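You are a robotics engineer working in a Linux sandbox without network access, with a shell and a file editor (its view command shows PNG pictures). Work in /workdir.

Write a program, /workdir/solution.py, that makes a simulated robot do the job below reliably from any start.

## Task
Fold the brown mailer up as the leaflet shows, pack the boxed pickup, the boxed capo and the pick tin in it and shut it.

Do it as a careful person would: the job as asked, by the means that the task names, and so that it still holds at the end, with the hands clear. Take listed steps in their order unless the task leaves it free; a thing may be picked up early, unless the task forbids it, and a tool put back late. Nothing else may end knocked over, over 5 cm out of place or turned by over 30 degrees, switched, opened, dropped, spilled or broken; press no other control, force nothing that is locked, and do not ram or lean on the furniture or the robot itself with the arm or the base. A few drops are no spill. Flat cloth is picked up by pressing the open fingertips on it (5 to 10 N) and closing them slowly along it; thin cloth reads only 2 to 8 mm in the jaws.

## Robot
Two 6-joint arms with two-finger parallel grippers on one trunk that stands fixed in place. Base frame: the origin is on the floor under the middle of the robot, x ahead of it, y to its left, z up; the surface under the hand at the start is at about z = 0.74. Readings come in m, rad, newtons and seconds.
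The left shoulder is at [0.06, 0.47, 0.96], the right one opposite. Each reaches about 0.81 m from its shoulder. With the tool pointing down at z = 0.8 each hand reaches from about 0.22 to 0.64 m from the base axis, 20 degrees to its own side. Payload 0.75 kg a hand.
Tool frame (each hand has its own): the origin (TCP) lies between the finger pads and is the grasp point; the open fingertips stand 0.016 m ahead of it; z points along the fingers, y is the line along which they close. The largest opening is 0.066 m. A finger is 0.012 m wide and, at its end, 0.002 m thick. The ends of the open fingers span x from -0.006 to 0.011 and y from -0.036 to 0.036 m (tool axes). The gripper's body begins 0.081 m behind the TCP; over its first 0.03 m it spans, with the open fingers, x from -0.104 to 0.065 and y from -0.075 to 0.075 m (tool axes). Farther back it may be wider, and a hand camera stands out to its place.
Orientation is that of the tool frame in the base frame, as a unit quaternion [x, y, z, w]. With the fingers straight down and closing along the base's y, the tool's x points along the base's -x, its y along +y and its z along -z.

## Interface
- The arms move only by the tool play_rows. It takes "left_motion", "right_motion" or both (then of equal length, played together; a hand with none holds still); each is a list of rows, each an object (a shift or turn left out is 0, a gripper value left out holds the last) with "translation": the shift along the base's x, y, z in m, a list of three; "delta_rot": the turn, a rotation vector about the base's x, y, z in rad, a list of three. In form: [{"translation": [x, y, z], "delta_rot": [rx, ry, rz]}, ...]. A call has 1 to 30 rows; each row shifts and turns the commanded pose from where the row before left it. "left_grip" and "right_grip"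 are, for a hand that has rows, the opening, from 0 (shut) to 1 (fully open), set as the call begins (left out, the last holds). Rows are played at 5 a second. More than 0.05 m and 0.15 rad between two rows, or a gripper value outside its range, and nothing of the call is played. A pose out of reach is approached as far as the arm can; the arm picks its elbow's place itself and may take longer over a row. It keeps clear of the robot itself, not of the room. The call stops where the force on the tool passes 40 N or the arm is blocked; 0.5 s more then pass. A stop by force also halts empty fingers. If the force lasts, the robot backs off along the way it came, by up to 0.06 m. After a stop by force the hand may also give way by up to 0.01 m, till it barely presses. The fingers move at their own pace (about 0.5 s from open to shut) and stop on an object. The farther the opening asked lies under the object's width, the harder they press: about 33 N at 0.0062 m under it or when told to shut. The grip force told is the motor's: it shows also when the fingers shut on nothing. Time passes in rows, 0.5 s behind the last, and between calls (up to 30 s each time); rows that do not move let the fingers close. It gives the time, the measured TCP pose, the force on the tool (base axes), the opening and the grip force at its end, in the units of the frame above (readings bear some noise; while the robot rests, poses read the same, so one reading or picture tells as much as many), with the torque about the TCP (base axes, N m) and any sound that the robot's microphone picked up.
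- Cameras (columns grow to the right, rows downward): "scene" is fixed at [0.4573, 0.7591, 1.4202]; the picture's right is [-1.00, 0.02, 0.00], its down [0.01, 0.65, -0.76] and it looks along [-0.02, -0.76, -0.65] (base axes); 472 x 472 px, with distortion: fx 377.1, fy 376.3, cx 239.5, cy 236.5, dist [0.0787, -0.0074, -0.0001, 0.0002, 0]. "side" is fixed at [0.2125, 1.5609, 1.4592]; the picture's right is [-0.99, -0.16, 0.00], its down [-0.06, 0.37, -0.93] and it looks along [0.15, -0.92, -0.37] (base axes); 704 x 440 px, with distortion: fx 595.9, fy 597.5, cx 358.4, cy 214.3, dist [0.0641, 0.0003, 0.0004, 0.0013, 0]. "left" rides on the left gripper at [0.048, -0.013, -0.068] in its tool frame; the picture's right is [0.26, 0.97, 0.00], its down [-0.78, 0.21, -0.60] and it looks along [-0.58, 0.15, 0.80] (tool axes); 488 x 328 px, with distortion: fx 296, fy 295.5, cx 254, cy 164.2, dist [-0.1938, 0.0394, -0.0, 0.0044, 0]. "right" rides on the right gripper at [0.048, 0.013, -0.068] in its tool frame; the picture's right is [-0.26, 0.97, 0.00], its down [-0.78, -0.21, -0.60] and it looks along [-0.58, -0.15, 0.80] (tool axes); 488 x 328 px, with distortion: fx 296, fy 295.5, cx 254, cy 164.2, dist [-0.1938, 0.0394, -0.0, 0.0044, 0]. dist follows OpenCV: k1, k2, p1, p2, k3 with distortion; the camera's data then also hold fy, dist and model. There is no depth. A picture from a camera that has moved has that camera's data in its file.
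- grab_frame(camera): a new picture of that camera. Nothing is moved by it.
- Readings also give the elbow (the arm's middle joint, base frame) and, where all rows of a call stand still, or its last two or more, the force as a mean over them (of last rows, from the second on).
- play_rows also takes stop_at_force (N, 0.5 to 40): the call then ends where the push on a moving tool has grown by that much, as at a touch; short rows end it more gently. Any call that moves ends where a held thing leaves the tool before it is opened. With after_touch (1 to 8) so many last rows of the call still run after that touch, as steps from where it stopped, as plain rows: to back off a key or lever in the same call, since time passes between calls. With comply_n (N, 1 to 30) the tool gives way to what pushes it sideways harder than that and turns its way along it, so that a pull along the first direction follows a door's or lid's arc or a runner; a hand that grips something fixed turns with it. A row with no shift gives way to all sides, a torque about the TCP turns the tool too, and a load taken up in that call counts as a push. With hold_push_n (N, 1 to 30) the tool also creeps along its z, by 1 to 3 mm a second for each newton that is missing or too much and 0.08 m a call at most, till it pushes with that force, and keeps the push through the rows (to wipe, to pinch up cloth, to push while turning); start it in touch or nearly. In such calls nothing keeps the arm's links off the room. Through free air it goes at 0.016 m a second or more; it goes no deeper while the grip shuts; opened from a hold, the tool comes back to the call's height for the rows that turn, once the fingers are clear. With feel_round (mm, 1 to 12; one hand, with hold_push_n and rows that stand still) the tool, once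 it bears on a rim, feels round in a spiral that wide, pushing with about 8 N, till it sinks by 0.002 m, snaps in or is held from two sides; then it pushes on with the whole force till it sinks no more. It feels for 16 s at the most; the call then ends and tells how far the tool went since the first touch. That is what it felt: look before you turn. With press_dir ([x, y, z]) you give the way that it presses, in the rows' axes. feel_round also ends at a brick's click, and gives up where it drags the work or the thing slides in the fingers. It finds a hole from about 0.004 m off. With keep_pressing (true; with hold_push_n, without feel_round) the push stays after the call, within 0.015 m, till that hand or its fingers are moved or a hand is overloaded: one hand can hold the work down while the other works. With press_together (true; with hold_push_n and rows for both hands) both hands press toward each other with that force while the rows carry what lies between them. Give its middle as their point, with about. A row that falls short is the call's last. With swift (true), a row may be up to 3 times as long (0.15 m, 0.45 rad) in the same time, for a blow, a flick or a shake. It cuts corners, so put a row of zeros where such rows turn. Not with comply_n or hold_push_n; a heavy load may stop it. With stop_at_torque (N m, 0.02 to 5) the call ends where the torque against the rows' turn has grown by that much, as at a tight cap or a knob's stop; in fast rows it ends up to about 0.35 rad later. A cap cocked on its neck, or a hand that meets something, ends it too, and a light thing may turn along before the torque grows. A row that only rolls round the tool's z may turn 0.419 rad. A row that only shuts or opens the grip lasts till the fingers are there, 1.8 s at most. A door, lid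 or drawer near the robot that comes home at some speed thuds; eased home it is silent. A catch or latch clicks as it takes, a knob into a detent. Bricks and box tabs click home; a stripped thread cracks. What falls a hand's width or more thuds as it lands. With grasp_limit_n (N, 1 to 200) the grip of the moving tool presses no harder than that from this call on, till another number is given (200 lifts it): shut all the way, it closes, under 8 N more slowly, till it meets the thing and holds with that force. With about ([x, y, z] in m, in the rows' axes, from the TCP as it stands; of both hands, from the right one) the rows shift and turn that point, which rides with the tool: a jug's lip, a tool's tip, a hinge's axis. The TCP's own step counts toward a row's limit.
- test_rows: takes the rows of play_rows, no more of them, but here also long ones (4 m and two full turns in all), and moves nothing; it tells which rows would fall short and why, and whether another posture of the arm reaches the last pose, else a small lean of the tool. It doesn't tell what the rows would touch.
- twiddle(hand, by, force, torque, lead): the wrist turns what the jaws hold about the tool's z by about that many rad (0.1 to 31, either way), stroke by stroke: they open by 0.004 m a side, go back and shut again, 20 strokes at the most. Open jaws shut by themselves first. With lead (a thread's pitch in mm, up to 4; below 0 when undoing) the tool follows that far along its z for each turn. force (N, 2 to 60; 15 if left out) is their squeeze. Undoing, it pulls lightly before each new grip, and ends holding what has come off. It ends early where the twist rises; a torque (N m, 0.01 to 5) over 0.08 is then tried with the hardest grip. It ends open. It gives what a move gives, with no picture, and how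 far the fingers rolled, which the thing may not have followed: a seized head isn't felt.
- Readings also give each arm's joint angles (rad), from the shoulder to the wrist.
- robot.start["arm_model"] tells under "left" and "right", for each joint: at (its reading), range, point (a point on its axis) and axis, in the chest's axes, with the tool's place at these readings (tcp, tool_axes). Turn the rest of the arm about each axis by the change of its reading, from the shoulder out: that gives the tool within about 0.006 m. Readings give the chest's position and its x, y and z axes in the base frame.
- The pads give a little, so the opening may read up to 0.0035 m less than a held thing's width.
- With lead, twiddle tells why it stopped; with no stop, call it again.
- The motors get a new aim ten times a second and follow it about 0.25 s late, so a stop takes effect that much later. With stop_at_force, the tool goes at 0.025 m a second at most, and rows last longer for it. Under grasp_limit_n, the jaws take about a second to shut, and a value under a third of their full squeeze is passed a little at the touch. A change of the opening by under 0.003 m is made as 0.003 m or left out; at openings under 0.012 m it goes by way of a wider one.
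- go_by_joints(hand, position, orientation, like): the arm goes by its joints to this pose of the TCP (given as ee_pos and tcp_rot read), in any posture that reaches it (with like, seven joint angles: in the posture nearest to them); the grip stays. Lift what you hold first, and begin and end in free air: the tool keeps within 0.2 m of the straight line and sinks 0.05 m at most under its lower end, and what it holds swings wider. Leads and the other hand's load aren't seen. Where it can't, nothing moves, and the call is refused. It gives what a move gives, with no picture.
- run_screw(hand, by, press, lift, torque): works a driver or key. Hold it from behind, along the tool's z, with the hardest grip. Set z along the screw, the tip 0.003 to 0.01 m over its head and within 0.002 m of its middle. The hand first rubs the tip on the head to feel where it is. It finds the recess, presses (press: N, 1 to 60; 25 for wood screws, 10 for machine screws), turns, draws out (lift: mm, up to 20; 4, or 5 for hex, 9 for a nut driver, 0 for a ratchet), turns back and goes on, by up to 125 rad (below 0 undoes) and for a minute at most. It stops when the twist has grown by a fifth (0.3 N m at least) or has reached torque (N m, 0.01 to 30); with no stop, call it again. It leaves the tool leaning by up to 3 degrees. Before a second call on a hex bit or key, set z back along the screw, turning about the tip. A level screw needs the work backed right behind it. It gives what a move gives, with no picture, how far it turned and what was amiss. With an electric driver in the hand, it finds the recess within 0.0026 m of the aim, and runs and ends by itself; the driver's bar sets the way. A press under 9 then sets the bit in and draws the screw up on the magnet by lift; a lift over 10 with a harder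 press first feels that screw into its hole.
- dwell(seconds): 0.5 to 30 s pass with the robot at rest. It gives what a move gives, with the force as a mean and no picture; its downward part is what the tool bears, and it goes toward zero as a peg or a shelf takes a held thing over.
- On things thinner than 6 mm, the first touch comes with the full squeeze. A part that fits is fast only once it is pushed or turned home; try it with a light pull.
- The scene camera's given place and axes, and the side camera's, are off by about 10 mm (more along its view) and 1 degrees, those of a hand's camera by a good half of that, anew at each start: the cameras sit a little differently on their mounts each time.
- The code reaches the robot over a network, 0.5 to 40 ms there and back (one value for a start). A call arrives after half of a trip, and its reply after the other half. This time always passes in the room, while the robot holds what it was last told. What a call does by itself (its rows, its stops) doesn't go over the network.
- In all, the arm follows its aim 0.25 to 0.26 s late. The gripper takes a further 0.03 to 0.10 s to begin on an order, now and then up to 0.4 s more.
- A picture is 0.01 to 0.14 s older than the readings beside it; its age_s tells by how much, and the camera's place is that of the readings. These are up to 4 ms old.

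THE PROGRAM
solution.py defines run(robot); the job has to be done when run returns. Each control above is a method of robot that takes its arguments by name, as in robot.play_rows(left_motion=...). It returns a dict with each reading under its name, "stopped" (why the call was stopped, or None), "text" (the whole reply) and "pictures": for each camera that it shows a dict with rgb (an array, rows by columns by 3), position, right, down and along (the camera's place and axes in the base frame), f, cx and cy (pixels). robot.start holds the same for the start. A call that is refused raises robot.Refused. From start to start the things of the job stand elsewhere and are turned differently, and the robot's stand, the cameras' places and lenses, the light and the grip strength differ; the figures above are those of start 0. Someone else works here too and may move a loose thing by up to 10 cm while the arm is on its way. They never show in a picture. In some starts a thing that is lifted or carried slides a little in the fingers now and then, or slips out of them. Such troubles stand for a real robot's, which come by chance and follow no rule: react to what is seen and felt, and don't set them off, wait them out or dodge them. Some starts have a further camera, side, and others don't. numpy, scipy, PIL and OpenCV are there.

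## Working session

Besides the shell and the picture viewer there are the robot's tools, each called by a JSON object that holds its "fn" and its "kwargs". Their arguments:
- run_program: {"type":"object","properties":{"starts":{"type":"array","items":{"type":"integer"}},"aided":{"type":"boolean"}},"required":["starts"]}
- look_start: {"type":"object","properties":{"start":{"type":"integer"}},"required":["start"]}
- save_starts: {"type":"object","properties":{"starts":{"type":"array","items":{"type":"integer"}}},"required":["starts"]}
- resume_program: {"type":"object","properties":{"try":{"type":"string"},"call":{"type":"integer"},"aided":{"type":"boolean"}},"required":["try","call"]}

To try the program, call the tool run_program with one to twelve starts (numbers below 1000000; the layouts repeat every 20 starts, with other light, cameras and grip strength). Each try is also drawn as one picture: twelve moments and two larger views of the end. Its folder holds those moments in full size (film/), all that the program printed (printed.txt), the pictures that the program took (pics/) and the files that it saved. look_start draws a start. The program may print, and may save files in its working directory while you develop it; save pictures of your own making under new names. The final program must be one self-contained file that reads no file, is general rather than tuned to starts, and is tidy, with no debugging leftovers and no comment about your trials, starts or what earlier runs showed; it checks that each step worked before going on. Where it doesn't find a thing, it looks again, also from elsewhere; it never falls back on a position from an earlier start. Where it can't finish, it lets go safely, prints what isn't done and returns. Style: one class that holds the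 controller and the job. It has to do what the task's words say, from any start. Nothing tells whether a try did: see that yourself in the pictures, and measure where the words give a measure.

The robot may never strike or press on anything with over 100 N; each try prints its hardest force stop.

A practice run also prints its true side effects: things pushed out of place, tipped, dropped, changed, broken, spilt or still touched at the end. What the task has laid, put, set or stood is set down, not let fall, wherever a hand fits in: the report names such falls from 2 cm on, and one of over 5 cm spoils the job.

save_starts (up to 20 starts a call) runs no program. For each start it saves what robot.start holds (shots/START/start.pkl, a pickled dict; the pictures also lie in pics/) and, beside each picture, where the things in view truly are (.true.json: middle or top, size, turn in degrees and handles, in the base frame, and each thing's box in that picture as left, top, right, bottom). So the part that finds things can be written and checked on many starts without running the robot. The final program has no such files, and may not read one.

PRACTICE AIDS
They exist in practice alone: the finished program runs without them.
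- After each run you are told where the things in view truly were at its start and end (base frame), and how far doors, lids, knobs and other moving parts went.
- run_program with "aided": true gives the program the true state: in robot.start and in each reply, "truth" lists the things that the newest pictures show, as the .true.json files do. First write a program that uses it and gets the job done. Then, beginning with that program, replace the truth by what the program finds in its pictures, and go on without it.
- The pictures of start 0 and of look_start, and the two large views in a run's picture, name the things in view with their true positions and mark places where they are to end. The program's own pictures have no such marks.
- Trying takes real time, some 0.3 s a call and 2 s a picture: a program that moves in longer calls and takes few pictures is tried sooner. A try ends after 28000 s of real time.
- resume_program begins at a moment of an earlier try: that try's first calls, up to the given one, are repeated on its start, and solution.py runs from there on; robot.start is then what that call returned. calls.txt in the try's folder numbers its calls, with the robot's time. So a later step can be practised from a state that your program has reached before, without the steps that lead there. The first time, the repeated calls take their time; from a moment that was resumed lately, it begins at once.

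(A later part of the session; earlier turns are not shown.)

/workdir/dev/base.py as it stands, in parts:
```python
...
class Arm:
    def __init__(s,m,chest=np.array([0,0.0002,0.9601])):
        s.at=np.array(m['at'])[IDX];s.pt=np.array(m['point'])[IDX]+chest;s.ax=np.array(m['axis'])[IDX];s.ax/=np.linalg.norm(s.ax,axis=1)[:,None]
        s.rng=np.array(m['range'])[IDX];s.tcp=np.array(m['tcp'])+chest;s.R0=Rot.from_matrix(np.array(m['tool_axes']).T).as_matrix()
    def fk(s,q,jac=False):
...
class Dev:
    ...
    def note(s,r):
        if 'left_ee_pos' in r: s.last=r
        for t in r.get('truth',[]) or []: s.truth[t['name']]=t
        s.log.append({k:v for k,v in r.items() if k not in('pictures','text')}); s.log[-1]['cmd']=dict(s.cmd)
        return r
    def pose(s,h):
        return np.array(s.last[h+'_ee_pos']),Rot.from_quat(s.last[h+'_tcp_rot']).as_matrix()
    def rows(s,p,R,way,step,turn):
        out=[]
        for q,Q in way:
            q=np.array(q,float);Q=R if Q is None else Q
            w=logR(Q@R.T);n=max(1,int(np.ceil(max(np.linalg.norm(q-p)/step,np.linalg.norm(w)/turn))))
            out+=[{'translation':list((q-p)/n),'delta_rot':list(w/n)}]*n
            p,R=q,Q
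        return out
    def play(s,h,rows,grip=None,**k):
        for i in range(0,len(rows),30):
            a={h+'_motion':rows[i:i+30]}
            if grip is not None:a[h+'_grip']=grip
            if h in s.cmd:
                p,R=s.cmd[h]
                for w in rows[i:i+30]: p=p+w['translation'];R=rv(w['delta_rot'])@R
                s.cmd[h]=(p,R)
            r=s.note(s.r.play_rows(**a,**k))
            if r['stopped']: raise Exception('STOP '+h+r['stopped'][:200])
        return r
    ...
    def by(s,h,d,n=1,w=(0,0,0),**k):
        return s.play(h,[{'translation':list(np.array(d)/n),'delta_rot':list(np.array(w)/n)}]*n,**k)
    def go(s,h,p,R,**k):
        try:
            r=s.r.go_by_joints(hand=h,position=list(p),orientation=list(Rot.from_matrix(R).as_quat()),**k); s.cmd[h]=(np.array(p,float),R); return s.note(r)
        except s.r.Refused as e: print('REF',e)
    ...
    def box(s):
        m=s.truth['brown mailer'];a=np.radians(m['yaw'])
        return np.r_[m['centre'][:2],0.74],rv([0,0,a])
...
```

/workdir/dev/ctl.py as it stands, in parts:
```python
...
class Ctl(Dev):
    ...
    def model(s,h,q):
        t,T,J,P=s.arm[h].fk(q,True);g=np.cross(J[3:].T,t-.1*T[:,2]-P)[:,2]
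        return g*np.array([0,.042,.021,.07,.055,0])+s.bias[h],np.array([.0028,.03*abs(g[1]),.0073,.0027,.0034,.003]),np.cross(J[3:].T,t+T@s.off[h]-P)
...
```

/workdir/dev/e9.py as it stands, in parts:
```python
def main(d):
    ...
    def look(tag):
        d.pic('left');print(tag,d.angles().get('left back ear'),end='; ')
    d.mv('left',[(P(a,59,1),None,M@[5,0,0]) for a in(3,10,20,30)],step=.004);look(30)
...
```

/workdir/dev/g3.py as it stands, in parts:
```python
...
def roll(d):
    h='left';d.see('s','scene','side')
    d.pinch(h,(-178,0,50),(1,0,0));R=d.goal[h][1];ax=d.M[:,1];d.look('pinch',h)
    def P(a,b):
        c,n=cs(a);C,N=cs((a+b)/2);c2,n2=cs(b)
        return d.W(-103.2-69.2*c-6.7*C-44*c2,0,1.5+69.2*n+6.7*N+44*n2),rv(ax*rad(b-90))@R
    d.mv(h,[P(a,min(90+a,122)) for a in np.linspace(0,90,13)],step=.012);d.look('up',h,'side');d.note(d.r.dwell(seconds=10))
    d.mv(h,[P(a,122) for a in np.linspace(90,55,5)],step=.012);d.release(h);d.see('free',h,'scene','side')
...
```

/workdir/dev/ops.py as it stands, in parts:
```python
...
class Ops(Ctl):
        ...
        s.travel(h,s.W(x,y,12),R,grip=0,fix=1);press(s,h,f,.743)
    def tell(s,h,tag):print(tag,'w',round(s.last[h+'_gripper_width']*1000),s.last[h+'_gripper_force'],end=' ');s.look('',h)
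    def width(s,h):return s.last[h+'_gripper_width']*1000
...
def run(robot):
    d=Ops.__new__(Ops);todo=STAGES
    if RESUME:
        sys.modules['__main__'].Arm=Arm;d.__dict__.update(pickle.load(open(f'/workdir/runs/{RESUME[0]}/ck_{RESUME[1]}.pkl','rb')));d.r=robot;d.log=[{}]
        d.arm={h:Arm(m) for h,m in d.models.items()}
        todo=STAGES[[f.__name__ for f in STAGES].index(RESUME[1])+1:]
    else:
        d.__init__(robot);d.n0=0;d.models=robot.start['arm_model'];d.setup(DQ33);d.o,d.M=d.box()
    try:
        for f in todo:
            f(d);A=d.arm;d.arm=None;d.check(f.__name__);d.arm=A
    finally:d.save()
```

View /workdir/tmp/a.png

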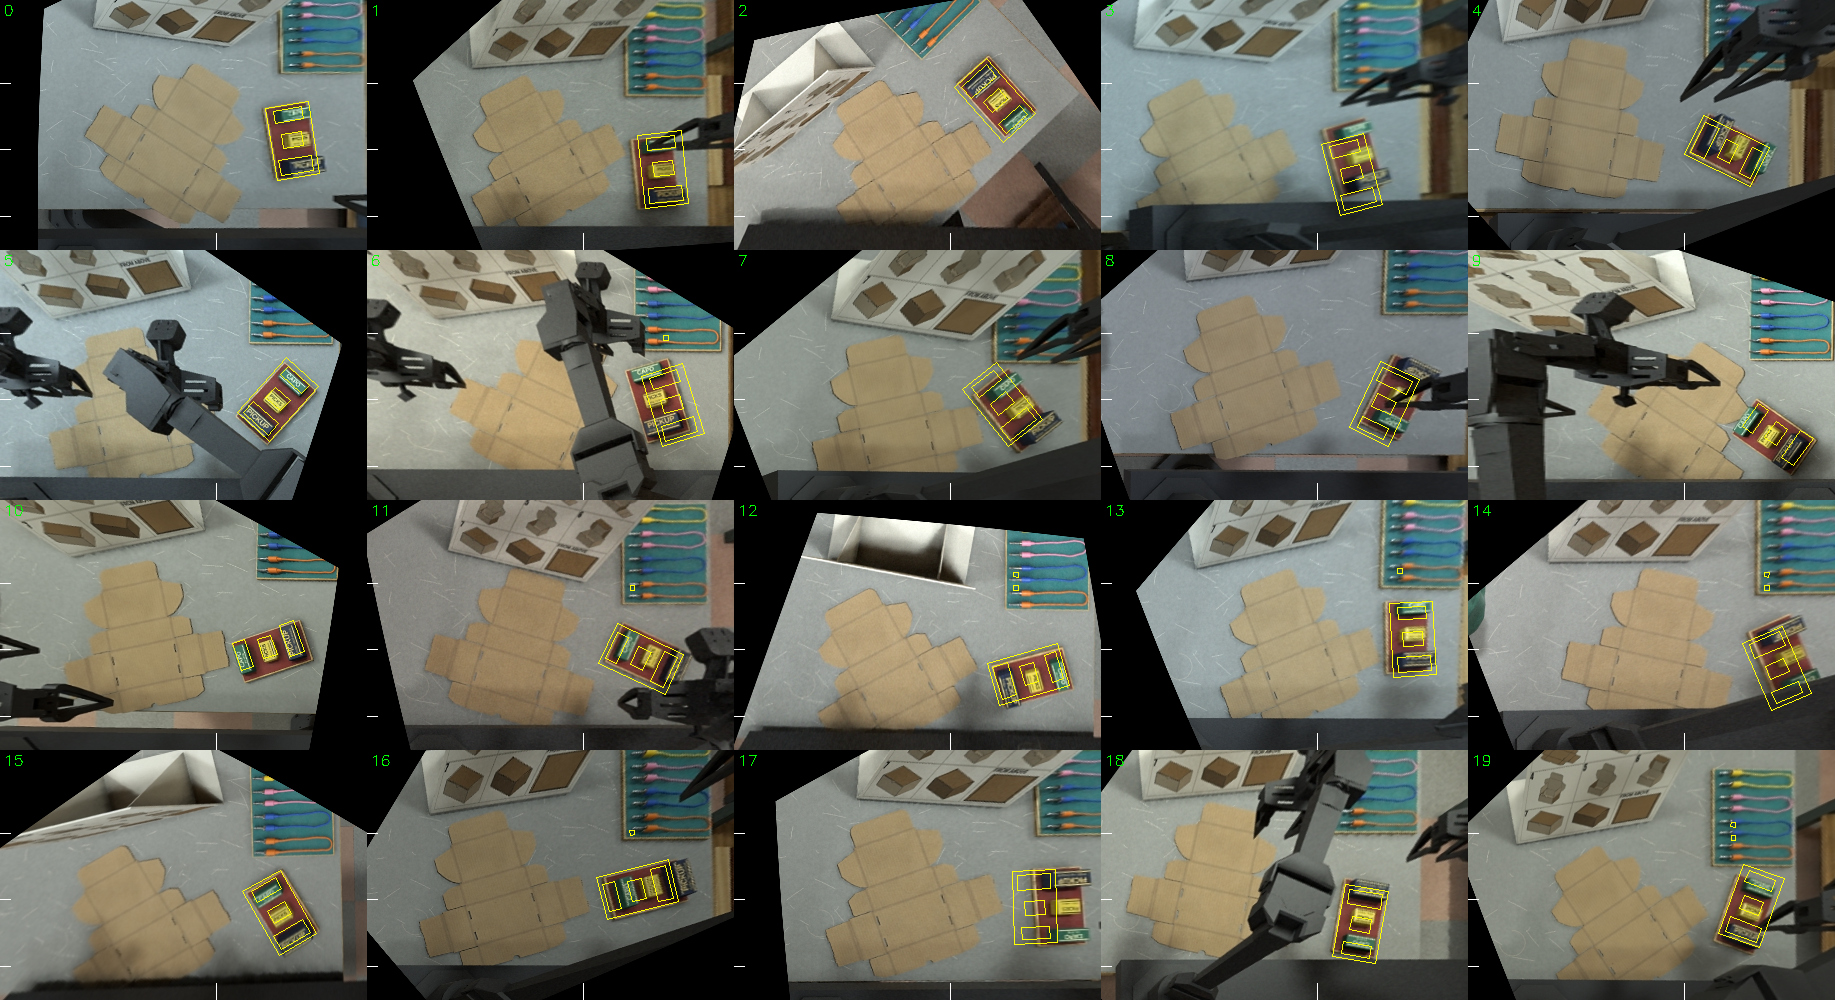

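```bash
mkdir -p /workdir/src && cd /workdir && cat > src/a_head.py <<'E'
"""Fold a roll-end mailer from its flat blank, pack three goods in it and shut it.

Lengths are in mm and angles in degrees, but joint angles in rad. A pose is a 4 x 4 matrix; a hand's
pose has the tool's axes and its origin between the fingertips. The mailer's frame lies on the table
under the middle of its floor, with y toward the lid.
"""
import cv2
import numpy as np
from scipy.spatial.transform import Rotation

X, Y, UP = np.eye(3)
HANDS = ('left', 'right')
SIDE = {'left': -1, 'right': 1}
OTHER = {'left': 'right', 'right': 'left'}
TABLE = 740.0
OPEN = 66.0


class Trouble(Exception):
    """A step did not work."""


def unit(v):
    v = np.asarray(v, float)
    return v / np.linalg.norm(v, axis=-1, keepdims=True)


def cos_sin(angle):
    return np.cos(np.radians(angle)), np.sin(np.radians(angle))


def pose_of(rot=np.eye(3), origin=(0, 0, 0)):
    shape = np.broadcast_shapes(np.shape(rot)[:-2], np.shape(origin)[:-1])
    pose = np.zeros(shape + (4, 4))
    pose[..., :3, :3], pose[..., :3, 3], pose[..., 3, 3] = rot, origin, 1
    return pose


def shift(*by):
    return pose_of(origin=np.asarray(by[0] if len(by) == 1 else by, float))


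def spin(axis, angle, about=(0, 0, 0)):
    """The turn by an angle about a line."""
    rot = Rotation.from_rotvec(np.multiply.outer(np.radians(angle), unit(axis))).as_matrix()
    return pose_of(rot, np.asarray(about, float) - rot @ np.asarray(about, float))


def apply(pose, points):
    return np.asarray(points, float) @ np.swapaxes(pose[..., :3, :3], -1, -2) + (
        pose[..., None, :3, 3] if pose.ndim > 2 else pose[:3, 3])


def inverse(pose):
    return np.linalg.inv(pose)


def turn_between(a, b):
    return Rotation.from_matrix(b[:3, :3] @ a[:3, :3].T).as_rotvec()


def blend(a, b, part):
    rot = Rotation.from_rotvec(turn_between(a, b) * part).as_matrix() @ a[:3, :3]
    return pose_of(rot, a[:3, 3] + part * (b[:3, 3] - a[:3, 3]))


def on_table(x, y, yaw):
    return shift(np.stack([x, y, np.full(np.shape(x), TABLE)], -1)) @ spin(UP, yaw)


def spot_of(pose):
    return np.array([pose[0, 3], pose[1, 3], np.degrees(np.arctan2(pose[1, 0], pose[0, 0]))])


def hand_pose(tip, camera, lean=0, toward=0):
    """Fingers down with the camera's side at one bearing, then leant toward another."""
    x = np.array([*cos_sin(camera), 0])
    upright = pose_of(np.c_[x, np.cross(-UP, x), -UP])
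    return shift(tip) @ spin([*cos_sin(toward + 90), 0], lean) @ upright


# The blank: for each panel its parent, a point of its crease, the way it points and its outline.
def oblong(x0, x1, y0, y1):
    return [(x0, y0), (x1, y0), (x1, y1), (x0, y1)]


def cut_out():
    ear = [(100, 64.3), (153.5, 64.3), (158.5, 69), (158.5, 113), (133, 126), (100, 128.3)]
    wing = [(92.8, 133), (102, 134.5), (112, 138.7), (122, 145.5), (132, 155.5), (143, 169), (153, 183.5),
            (153, 222.3), (92.8, 243.5)]
    panels = {
        'floor': (None, (0, 0), (0, 1), oblong(-103.2, 103.2, -61.6, 61.6)),
        'front': ('floor', (0, -61.6), (0, -1), oblong(-100, 100, -130.7, -61.6)),
        'back': ('floor', (0, 61.6), (0, 1), oblong(-100, 100, 61.6, 130.5)),
        'lid': ('back', (0, 130.5), (0, 1), oblong(-92.8, 92.8, 130.5, 250.2)),
        'tuck': ('lid', (0, 250.2), (0, 1), [(-88.5, 250.2), (88.5, 250.2), (88.5, 300), (85, 308.5), (76, 312.3),
                                             (-76, 312.3), (-85, 308.5), (-88.5, 300)])}
    for name, side in SIDE.items():
        for part, parent, crease, outline in (
                ('front ear', 'front', 100, np.multiply(ear, (1, -1))), ('back ear', 'back', 100, ear),
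                ('wing', 'lid', 92.8, wing), ('outer', 'floor', 103.2, oblong(103.2, 172.4, -62.3, 62.3)),
                ('top', name + ' outer', 172.4, oblong(172.4, 179.1, -55.5, 55.5)),
                ('inner', name + ' top', 179.1, oblong(179.1, 244.5, -55.5, 55.5))):
            panels[f'{name} {part}'] = parent, (side * crease, 0), (side, 0), np.multiply(outline, (side, 1))
    return panels


PANELS = cut_out()
CARD = 3.0


def crease(name, angle):
    """What folding a panel by an angle does to it, in the axes of the flat blank."""
    _, point, way, _ = PANELS[name]
    return spin(np.cross([*way, 0], UP), angle, [*point, CARD / 2])


def panel_poses(folds):
    poses = {None: np.eye(4)}
    for name, (parent, *_) in PANELS.items():
        poses[name] = poses[parent] @ crease(name, folds[name]) if folds.get(name) else poses[parent]
    return poses


# The arms: waist, shoulder, elbow, forearm roll, wrist pitch and wrist roll.
TCP_TO_TIP = shift(2.5, 0, 16)
WRIST_TO_TOOL = np.array([[0, 0, 1.0], [0, 1, 0], [-1, 0, 0]])
JOINT_STIFFNESS = np.array([75, 265, 227, 14, 37, 14.0]) * 1000
JOINT_SAG = np.array([0, 0.042, 0.021, 0.07, 0.055, 0]) / 1000
JOINT_FRICTION = np.array([0.0028, 0, 0.0073, 0.0027, 0.0034, 0.003])
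SHOULDER_FRICTION = 0.03 / 1000
PLATFORM_EDGE, PLATFORM_TOP = 180, 833
GRIPPER_BLOCKS = np.array([((-27, -76, -118), (23, 76, -91)), ((35, -34, -108), (60, 34, -84)),
                           ((-118, -30, -153), (-27, 30, -106)), ((-35, -35, -246), (30, 35, -118))], float)
GRIPPER_CORNERS = np.array([(x, y, z) for block in GRIPPER_BLOCKS
                            for x in block[:, 0] for y in block[:, 1] for z in block[:, 2]])
E
cat > src/b_arm.py <<'E'


class MailerPacker:
    """The controller of both arms, and the job."""

    def __init__(self, robot):
        self.robot = robot
        self.reading = robot.start
        self.shoulder, self.links, self.limits = {}, {}, {}
        for hand in HANDS:
            self.read_arm_model(hand, robot.start['arm_model'][hand])
        self.offset = {hand: np.zeros(6) for hand in HANDS}
        self.bias = {hand: np.zeros(6) for hand in HANDS}
        self.push = {hand: np.zeros(3) for hand in HANDS}
        self.sent, self.goal, self.aim, self.lag = {}, {}, {}, {}
        self.box = np.eye(4)
        self.folds = dict.fromkeys(PANELS, 0.0)

    # ---- kinematics

    def read_arm_model(self, hand, model):
        chest = np.array(self.reading['chest_position']) * 1000
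        points = np.array(model['point']) * 1000 + chest
        tcp = np.array(model['tcp']) * 1000 + chest
        self.shoulder[hand] = points[1]
        self.links[hand] = np.linalg.norm([points[3] - points[1], points[5] - points[3], tcp - points[5]], axis=1)
        tool = Rotation.from_matrix(np.transpose(model['tool_axes'])).as_matrix()
        zero = self.joints(hand, pose_of(tool, tcp) @ TCP_TO_TIP) - np.delete(model['at'], 2)
        self.limits[hand] = np.delete(model['range'], 2, axis=0) + (zero * [0, 1, 1, 0, 0, 0])[:, None]

    def joints(self, hand, pose):
        """The joint angles for poses of the fingertips; the elbow's is negative out of reach."""
        upper, fore, tool = self.links[hand]
        wrist = (pose @ inverse(TCP_TO_TIP))[..., :3, 3] - tool * pose[..., :3, 2] - self.shoulder[hand]
        far = np.linalg.norm(wrist, axis=-1)
        bend = np.arccos(np.clip((far ** 2 - upper ** 2 - fore ** 2) / (2 * upper * fore), -1, 1))
        waist = np.arctan2(wrist[..., 1], wrist[..., 0])
        dip = -np.arcsin(wrist[..., 2] / far) - np.arctan2(fore * np.sin(bend), upper + fore * np.cos(bend))
        forearm = spin(UP, np.degrees(waist)) @ spin(Y, np.degrees(dip + bend))
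        m = np.swapaxes(forearm[..., :3, :3], -1, -2) @ pose[..., :3, :3] @ WRIST_TO_TOOL.T
        return np.stack([waist, dip, bend - np.maximum(0, far - upper - fore) / 100,
                         np.arctan2(m[..., 1, 0], -m[..., 2, 0]), np.arccos(np.clip(m[..., 0, 0], -1, 1)),
                         np.arctan2(m[..., 0, 1], m[..., 0, 2])], -1)

    def chain(self, hand, joints):
        """The pose of the fingertips, and each joint's axis and place."""
        rot, place, axes, places = np.eye(3), self.shoulder[hand], [], []
        upper, fore, tool = self.links[hand]
        for axis, angle, length in zip((UP, Y, Y, X, Y, X), joints, (0, upper, fore, 0, 0, tool)):
            axes.append(rot @ axis)
            places.append(place)
            rot = rot @ cv2.Rodrigues(axis * angle)[0]
            place = place + length * rot[:, 0]
        return pose_of(rot @ WRIST_TO_TOOL, place) @ TCP_TO_TIP, np.array(axes), np.array(places)

    def slack(self, hand, poses):
        """How much room (about in rad) a run of poses leaves to the arm's limits and to its platform."""
        q = self.joints(hand, poses)
        q[..., 5] = np.unwrap(q[..., 5], axis=-1)
        low, high = self.limits[hand].T
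        corners = apply(poses, GRIPPER_CORNERS)
        platform = np.maximum(corners[..., 0] - PLATFORM_EDGE, corners[..., 2] - PLATFORM_TOP).min(-1)
        return np.min([high[1] - q[..., 1], (q[..., 2] - 0.25) / 2, high[2] - q[..., 2], 2.4 - abs(q[..., 3]),
                       high[4] - q[..., 4], q[..., 4] - 0.1, high[5] - abs(q[..., 5]), (platform - 12) / 200],
                      axis=(0, -1))

    # ---- readings

    def read_pose(self, hand):
        rot = Rotation.from_quat(self.reading[hand + '_tcp_rot']).as_matrix()
        return pose_of(rot, np.array(self.reading[hand + '_ee_pos']) * 1000) @ TCP_TO_TIP

    def read_joints(self, hand):
        return self.joints(hand, self.read_pose(hand))

    def tip(self, hand):
        """Where the fingertips truly are."""
        return self.chain(hand, self.read_joints(hand) + self.offset[hand])[0]

    def width(self, hand):
        return self.reading[hand + '_gripper_width'] * 1000

    def call(self, control, **arguments):
        reply = getattr(self.robot, control)(**arguments)
        if 'left_ee_pos' in reply:
            self.reading = reply
        return reply

    def wait(self, seconds):
        self.call('dwell', seconds=seconds)

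    # ---- motion

    def give(self, hand, joints):
        """Each joint's sag, the band in which its friction holds it, and its lever on the fingertips."""
        pose, axes, places = self.chain(hand, joints)
        weight = np.cross(axes, pose[:3, 3] - 116 * pose[:3, 2] - places)[:, 2]
        band = JOINT_FRICTION + SHOULDER_FRICTION * abs(weight) * np.eye(6)[1]
        return weight * JOINT_SAG + self.bias[hand], band, np.cross(axes, pose[:3, 3] - places)

    def resume(self, hand, sent):
        """Take up control of a hand from where it stands."""
        joints = self.read_joints(hand)
        sag, band, _ = self.give(hand, joints)
        self.sent[hand], self.goal[hand], self.aim[hand] = sent, self.tip(hand), joints
        self.push[hand] = np.zeros(3)
        self.lag[hand] = np.clip((self.joints(hand, sent) - joints - sag) / band, -1, 1)

    def order(self, hand, pose, push):
        """The pose to send, so that the soft arm comes to a pose and pushes there with a force."""
        joints = self.joints(hand, pose) - self.offset[hand]
        sag, band, levers = self.give(hand, joints)
        aim = joints + levers @ push / JOINT_STIFFNESS
        self.lag[hand] = np.clip(self.lag[hand] + (aim - self.aim[hand]) / 0.0012, -1, 1)
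        self.goal[hand], self.aim[hand], self.push[hand] = pose, aim, push
        return self.chain(hand, aim + sag + band * self.lag[hand])[0]

    def rows_to(self, hand, pose, count):
        a, b = self.sent[hand] @ inverse(TCP_TO_TIP), pose @ inverse(TCP_TO_TIP)
        self.sent[hand] = pose
        return [{'translation': ((b - a)[:3, 3] / count / 1000).tolist(),
                 'delta_rot': (turn_between(a, b) / count).tolist()}] * count

    def steps_between(self, a, b, step, turn):
        return int(np.ceil(max(np.linalg.norm((b - a)[:3, 3]) / step,
                               np.degrees(np.linalg.norm(turn_between(a, b))) / turn, 1e-6)))

    def move_hands(self, ways, step=25, turn=6, push=None, grip=None, squeeze=None, least=1):
        """Lead one hand or both through poses, of which each has as many; a push grows along the first leg."""
        rows = {hand: [] for hand in ways}
        for leg in zip(*ways.values()):
            begin = {hand: (self.goal[hand], self.push[hand]) for hand in ways}
            count = max(least, *(self.steps_between(begin[hand][0], pose, step, turn) for hand, pose in zip(ways, leg)))
            for part in np.arange(1, count + 1) / count:
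                orders = {}
                for hand, pose in zip(ways, leg):
                    start, force = begin[hand]
                    if push is not None:
                        force = force + part * (np.asarray(push, float) - force)
                    pose = blend(start, pose, part)
                    if self.slack(hand, pose[None]) < -0.1:
                        raise Trouble(f'the {hand} hand cannot reach {pose[:3, 3].round()}')
                    orders[hand] = self.order(hand, pose, force)
                split = max(self.steps_between(self.sent[hand], pose, 46, 8.4) for hand, pose in orders.items())
                for hand, pose in orders.items():
                    rows[hand] += self.rows_to(hand, pose, split)
        for first in range(0, len(next(iter(rows.values()))), 30):
            arguments = {hand + '_motion': rows[hand][first:first + 30] for hand in ways}
            if grip is not None:
                arguments.update({hand + '_grip': grip / OPEN for hand in ways}, grasp_limit_n=squeeze or 200)
            stopped = self.call('play_rows', **arguments)['stopped']
            if stopped:
                for hand in ways:
                    self.resume(hand, self.read_pose(hand))
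                raise Trouble(f'the arm was stopped: {stopped}')

    def move(self, hand, *way, **how):
        self.move_hands({hand: way or [self.goal[hand]]}, **how)

    def correct(self, hand):
        """Take out what the model of sag and friction has missed."""
        if np.linalg.norm((self.tip(hand) - self.goal[hand])[:3, 3]) > 1:
            joints = self.read_joints(hand)
            error = self.aim[hand] - joints
            sag, band, _ = self.give(hand, joints)
            strain = self.joints(hand, self.sent[hand]) - joints - sag
            self.lag[hand] = np.where(abs(error) > 0.0015, np.sign(error), self.lag[hand])
            short = (np.sign(error) == np.sign(strain)) & (abs(strain) > band)
            self.bias[hand] += short * 0.6 * np.clip(strain - band * self.lag[hand], -0.005, 0.005)
            self.move(hand)

    def go_home(self, hand):
        pose = hand_pose((330, -300 * SIDE[hand], 950), 180)
        tcp = pose @ inverse(TCP_TO_TIP)
        self.call('go_by_joints', hand=hand, position=(tcp[:3, 3] / 1000).tolist(),
                  orientation=Rotation.from_matrix(tcp[:3, :3]).as_quat().tolist())
        self.resume(hand, pose)

    def raised(self, hand, pose, height):
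        """A pose over the given one that the arm can take, leaning more toward its shoulder if it must."""
        high = shift(UP * max(0, TABLE + height - pose[2, 3])) @ pose
        axis = np.cross(UP, self.shoulder[hand] - high[:3, 3])
        tries = np.array([spin(axis, angle, high[:3, 3]) @ high for angle in (0, 5, -5, 10, -10, 15, 20, 30, 40)])
        return tries[np.argmax(np.minimum(self.slack(hand, tries[:, None]), 0.06))]

    def travel(self, hand, pose, height=110, grip=None):
        """Go up, across and down to a pose, turning the wrist the way that its joints allow."""
        a, b = self.raised(hand, self.goal[hand], height), self.raised(hand, pose, height)
        qa, qb = self.joints(hand, a), self.joints(hand, b)
        way = [a]
        count = int(abs(qb - qa).max() / 0.12) + 1
        for part in np.arange(1, count + 1) / count:
            rot = self.chain(hand, qa + part * (qb - qa))[0][:3, :3]
            way.append(self.raised(hand, pose_of(rot, blend(a, b, part)[:3, 3]), 0))
        self.move(hand, *way, step=40, turn=7.5, push=(0, 0, 0))
        self.move(hand, pose, step=30, grip=grip)

    def park(self, hand):
        y = max(330, self.box[1, 3] + 270) if hand == 'left' else -280
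        self.travel(hand, hand_pose((350, y, 930), 180), height=150)
E
python3 - <<'E'
import pickle
d=pickle.load(open('/workdir/shots/13/start.pkl','rb'));print([k for k in d if k!='pictures']);print(d.get('chest position'),d['arm_model']['right']['axis'],d['arm_model']['right']['at'],d['arm_model']['right']['point'],d['pictures']['left'].keys())
E
```

```text
['stopped', 'text', 'clock', 'left_ee_pos', 'left_tcp_rot', 'left_contact_force', 'left_wrist_torque', 'left_gripper_width', 'left_gripper_force', 'left_joint angles', 'left_elbow', 'right_ee_pos', 'right_tcp_rot', 'right_contact_force', 'right_wrist_torque', 'right_gripper_width', 'right_gripper_force', 'right_joint angles', 'right_elbow', 'chest position', 'chest axes', 'arm_model']
[-0.0, -0.0003, 0.96] [[0.0, 0.0, 1.0], [-0.2977, 0.9546, 0.0], [0.0, 0.0, 0.0], [-0.2977, 0.9546, 0.0], [0.9458, 0.295, -0.1361], [-0.2977, 0.9547, 0.0001], [-0.0141, -0.0043, -0.9999]] [0.30229, 0.07208, 0.0, 1.6352, 0.0, 1.44897, 0.30072] [[0.06, -0.47, -0.048], [0.06, -0.47, 0.0], [0.06, -0.47, 0.0], [0.1373, -0.4459, 0.2949], [0.3265, -0.3869, 0.2677], [0.4211, -0.3574, 0.2541], [0.4196, -0.3578, 0.1494]] dict_keys(['position', 'right', 'down', 'along', 'f', 'cx', 'cy', 'fy', 'dist', 'model', 'age_s', 'rgb'])
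```

```bash
cd /workdir; ls -la . src dev tmp; wc -l src/* dev/*.py
```

```text
.:
total 60
drwxr-xr-x  9 agent agent  4096 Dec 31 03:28 .
drwxr-xr-x 22 root  root   4096 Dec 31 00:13 ..
drwxr-xr-x  2 agent agent  4096 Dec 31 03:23 dev
-rw-r--r--  1 agent agent    62 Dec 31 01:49 mk.sh
drwxr-xr-x  2 agent agent  4096 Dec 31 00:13 pics
drwxr-xr-x 40 agent agent  4096 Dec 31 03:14 runs
drwxr-xr-x 22 agent agent  4096 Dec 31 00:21 shots
-rw-r--r--  1 agent agent 16784 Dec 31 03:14 solution.py
drwxr-xr-x  2 agent agent  4096 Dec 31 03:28 src
drwxr-xr-x  3 agent agent  4096 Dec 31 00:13 start0
drwxr-xr-x  2 agent agent  4096 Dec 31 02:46 tmp

dev:
total 128
drwxr-xr-x 2 agent agent 4096 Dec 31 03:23 .
drwxr-xr-x 9 agent agent 4096 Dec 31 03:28 ..
-rw-r--r-- 1 agent agent 3881 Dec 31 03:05 base.py
-rw-r--r-- 1 agent agent 4676 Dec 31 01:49 ctl.py
-rw-r--r-- 1 agent agent 3392 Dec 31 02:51 dry.py
-rw-r--r-- 1 agent agent 1149 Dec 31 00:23 e1.py
-rw-r--r-- 1 agent agent  770 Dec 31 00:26 e2.py
-rw-r--r-- 1 agent agent 1485 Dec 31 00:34 e3.py
-rw-r--r-- 1 agent agent 1536 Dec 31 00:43 e4.py
-rw-r--r-- 1 agent agent 1441 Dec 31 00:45 e5.py
-rw-r--r-- 1 agent agent 1452 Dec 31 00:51 e6.py
-rw-r--r-- 1 agent agent 1560 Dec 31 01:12 e7.py
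-rw-r--r-- 1 agent agent 1776 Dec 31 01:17 e8.py
-rw-r--r-- 1 agent agent 1596 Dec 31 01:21 e9.py
-rw-r--r-- 1 agent agent 1342 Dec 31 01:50 f1.py
-rw-r--r-- 1 agent agent 1154 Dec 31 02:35 f2.py
-rw-r--r-- 1 agent agent 1203 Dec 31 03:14 f3.py
-rw-r--r-- 1 agent agent 4855 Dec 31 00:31 flatfit.py
-rw-r--r-- 1 agent agent 1792 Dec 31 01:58 g1.py
-rw-r--r-- 1 agent agent 1238 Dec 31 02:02 g2.py
-rw-r--r-- 1 agent agent  709 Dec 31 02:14 g3.py
-rw-r--r-- 1 agent agent  742 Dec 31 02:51 gap.py
-rw-r--r-- 1 agent agent 3533 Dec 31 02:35 geo.py
-rw-r--r-- 1 agent agent 1138 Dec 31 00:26 kin0.py
-rw-r--r-- 1 agent agent 7024 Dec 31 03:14 ops.py
-rw-r--r-- 1 agent agent 2804 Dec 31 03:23 reach.py
-rw-r--r-- 1 agent agent 1296 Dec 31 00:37 sheet.py
-rw-r--r-- 1 agent agent 1398 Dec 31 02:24 trace.py
-rw-r--r-- 1 agent agent 1276 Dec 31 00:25 vis0.py

src:
total 28
drwxr-xr-x 2 agent agent  4096 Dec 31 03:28 .
drwxr-xr-x 9 agent agent  4096 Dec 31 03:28 ..
-rw-r--r-- 1 agent agent  5286 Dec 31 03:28 a_head.py
-rw-r--r-- 1 agent agent 10677 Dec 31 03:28 b_arm.py

tmp:
total 70812
drwxr-xr-x 2 agent agent     4096 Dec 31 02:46 .
drwxr-xr-x 9 agent agent     4096 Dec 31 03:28 ..
-rw-r--r-- 1 agent agent  2552201 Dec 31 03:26 a.png
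-rw-r--r-- 1 agent agent     1378 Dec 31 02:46 c1.py
-rw-r--r-- 1 agent agent    10990 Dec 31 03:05 ck_back.pkl
-rw-r--r-- 1 agent agent     8521 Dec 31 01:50 ck_backears.pkl
-rw-r--r-- 1 agent agent     8525 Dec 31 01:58 ck_drag.pkl
-rw-r--r-- 1 agent agent    10665 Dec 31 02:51 ck_ear.pkl
-rw-r--r-- 1 agent agent    10928 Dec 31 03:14 ck_front.pkl
-rw-r--r-- 1 agent agent     8521 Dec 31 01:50 ck_frontears.pkl
-rw-r--r-- 1 agent agent     8521 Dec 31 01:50 ck_hooks.pkl
-rw-r--r-- 1 agent agent     8525 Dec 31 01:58 ck_t1.pkl
-rw-r--r-- 1 agent agent     8525 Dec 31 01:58 ck_t2.pkl
-rw-r--r-- 1 agent agent     8525 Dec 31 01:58 ck_t3.pkl
-rw-r--r-- 1 agent agent     8525 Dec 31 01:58 ck_t4.pkl
-rw-r--r-- 1 agent agent     1784 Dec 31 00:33 err.py
-rw-r--r-- 1 agent agent 54356028 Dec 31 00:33 fits.pkl
-rw-r--r-- 1 agent agent     1171 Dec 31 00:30 fr.py
-rw-r--r-- 1 agent agent      711 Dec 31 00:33 fr2.py
-rw-r--r-- 1 agent agent     1676 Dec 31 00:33 fr3.py
-rw-r--r-- 1 agent agent     1185 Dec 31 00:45 fr4.py
-rw-r--r-- 1 agent agent     1504 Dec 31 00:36 gs.py
-rw-r--r-- 1 agent agent      784 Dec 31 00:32 half.npy
-rw-r--r-- 1 agent agent      953 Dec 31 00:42 k.py
-rw-r--r-- 1 agent agent     1161 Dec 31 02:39 lay.py
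-rw-r--r-- 1 agent agent  2113588 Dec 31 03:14 log.pkl
-rw-r--r-- 1 agent agent      644 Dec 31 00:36 map.py
-rw-r--r-- 1 agent agent      497 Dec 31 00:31 mo.py
-rw-r--r-- 1 agent agent  2773947 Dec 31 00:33 mosaic.png
-rw-r--r-- 1 agent agent  3237442 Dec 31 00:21 sc0.png
-rw-r--r-- 1 agent agent  3098074 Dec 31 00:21 sc12.png
-rw-r--r-- 1 agent agent  1002125 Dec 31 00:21 sc18.png
-rw-r--r-- 1 agent agent  3161413 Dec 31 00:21 sc6.png
-rw-r--r-- 1 agent agent     1258 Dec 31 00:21 tr.py
  136 src/a_head.py
  200 src/b_arm.py
   79 dev/base.py
   79 dev/ctl.py
   50 dev/dry.py
   19 dev/e1.py
   17 dev/e2.py
   29 dev/e3.py
   25 dev/e4.py
   25 dev/e5.py
   24 dev/e6.py
   27 dev/e7.py
   29 dev/e8.py
   29 dev/e9.py
   21 dev/f1.py
   21 dev/f2.py
   22 dev/f3.py
   80 dev/flatfit.py
   28 dev/g1.py
   21 dev/g2.py
   13 dev/g3.py
   14 dev/gap.py
   57 dev/geo.py
   24 dev/kin0.py
  111 dev/ops.py
   37 dev/reach.py
   19 dev/sheet.py
   19 dev/trace.py
   24 dev/vis0.py
 1279 total
```

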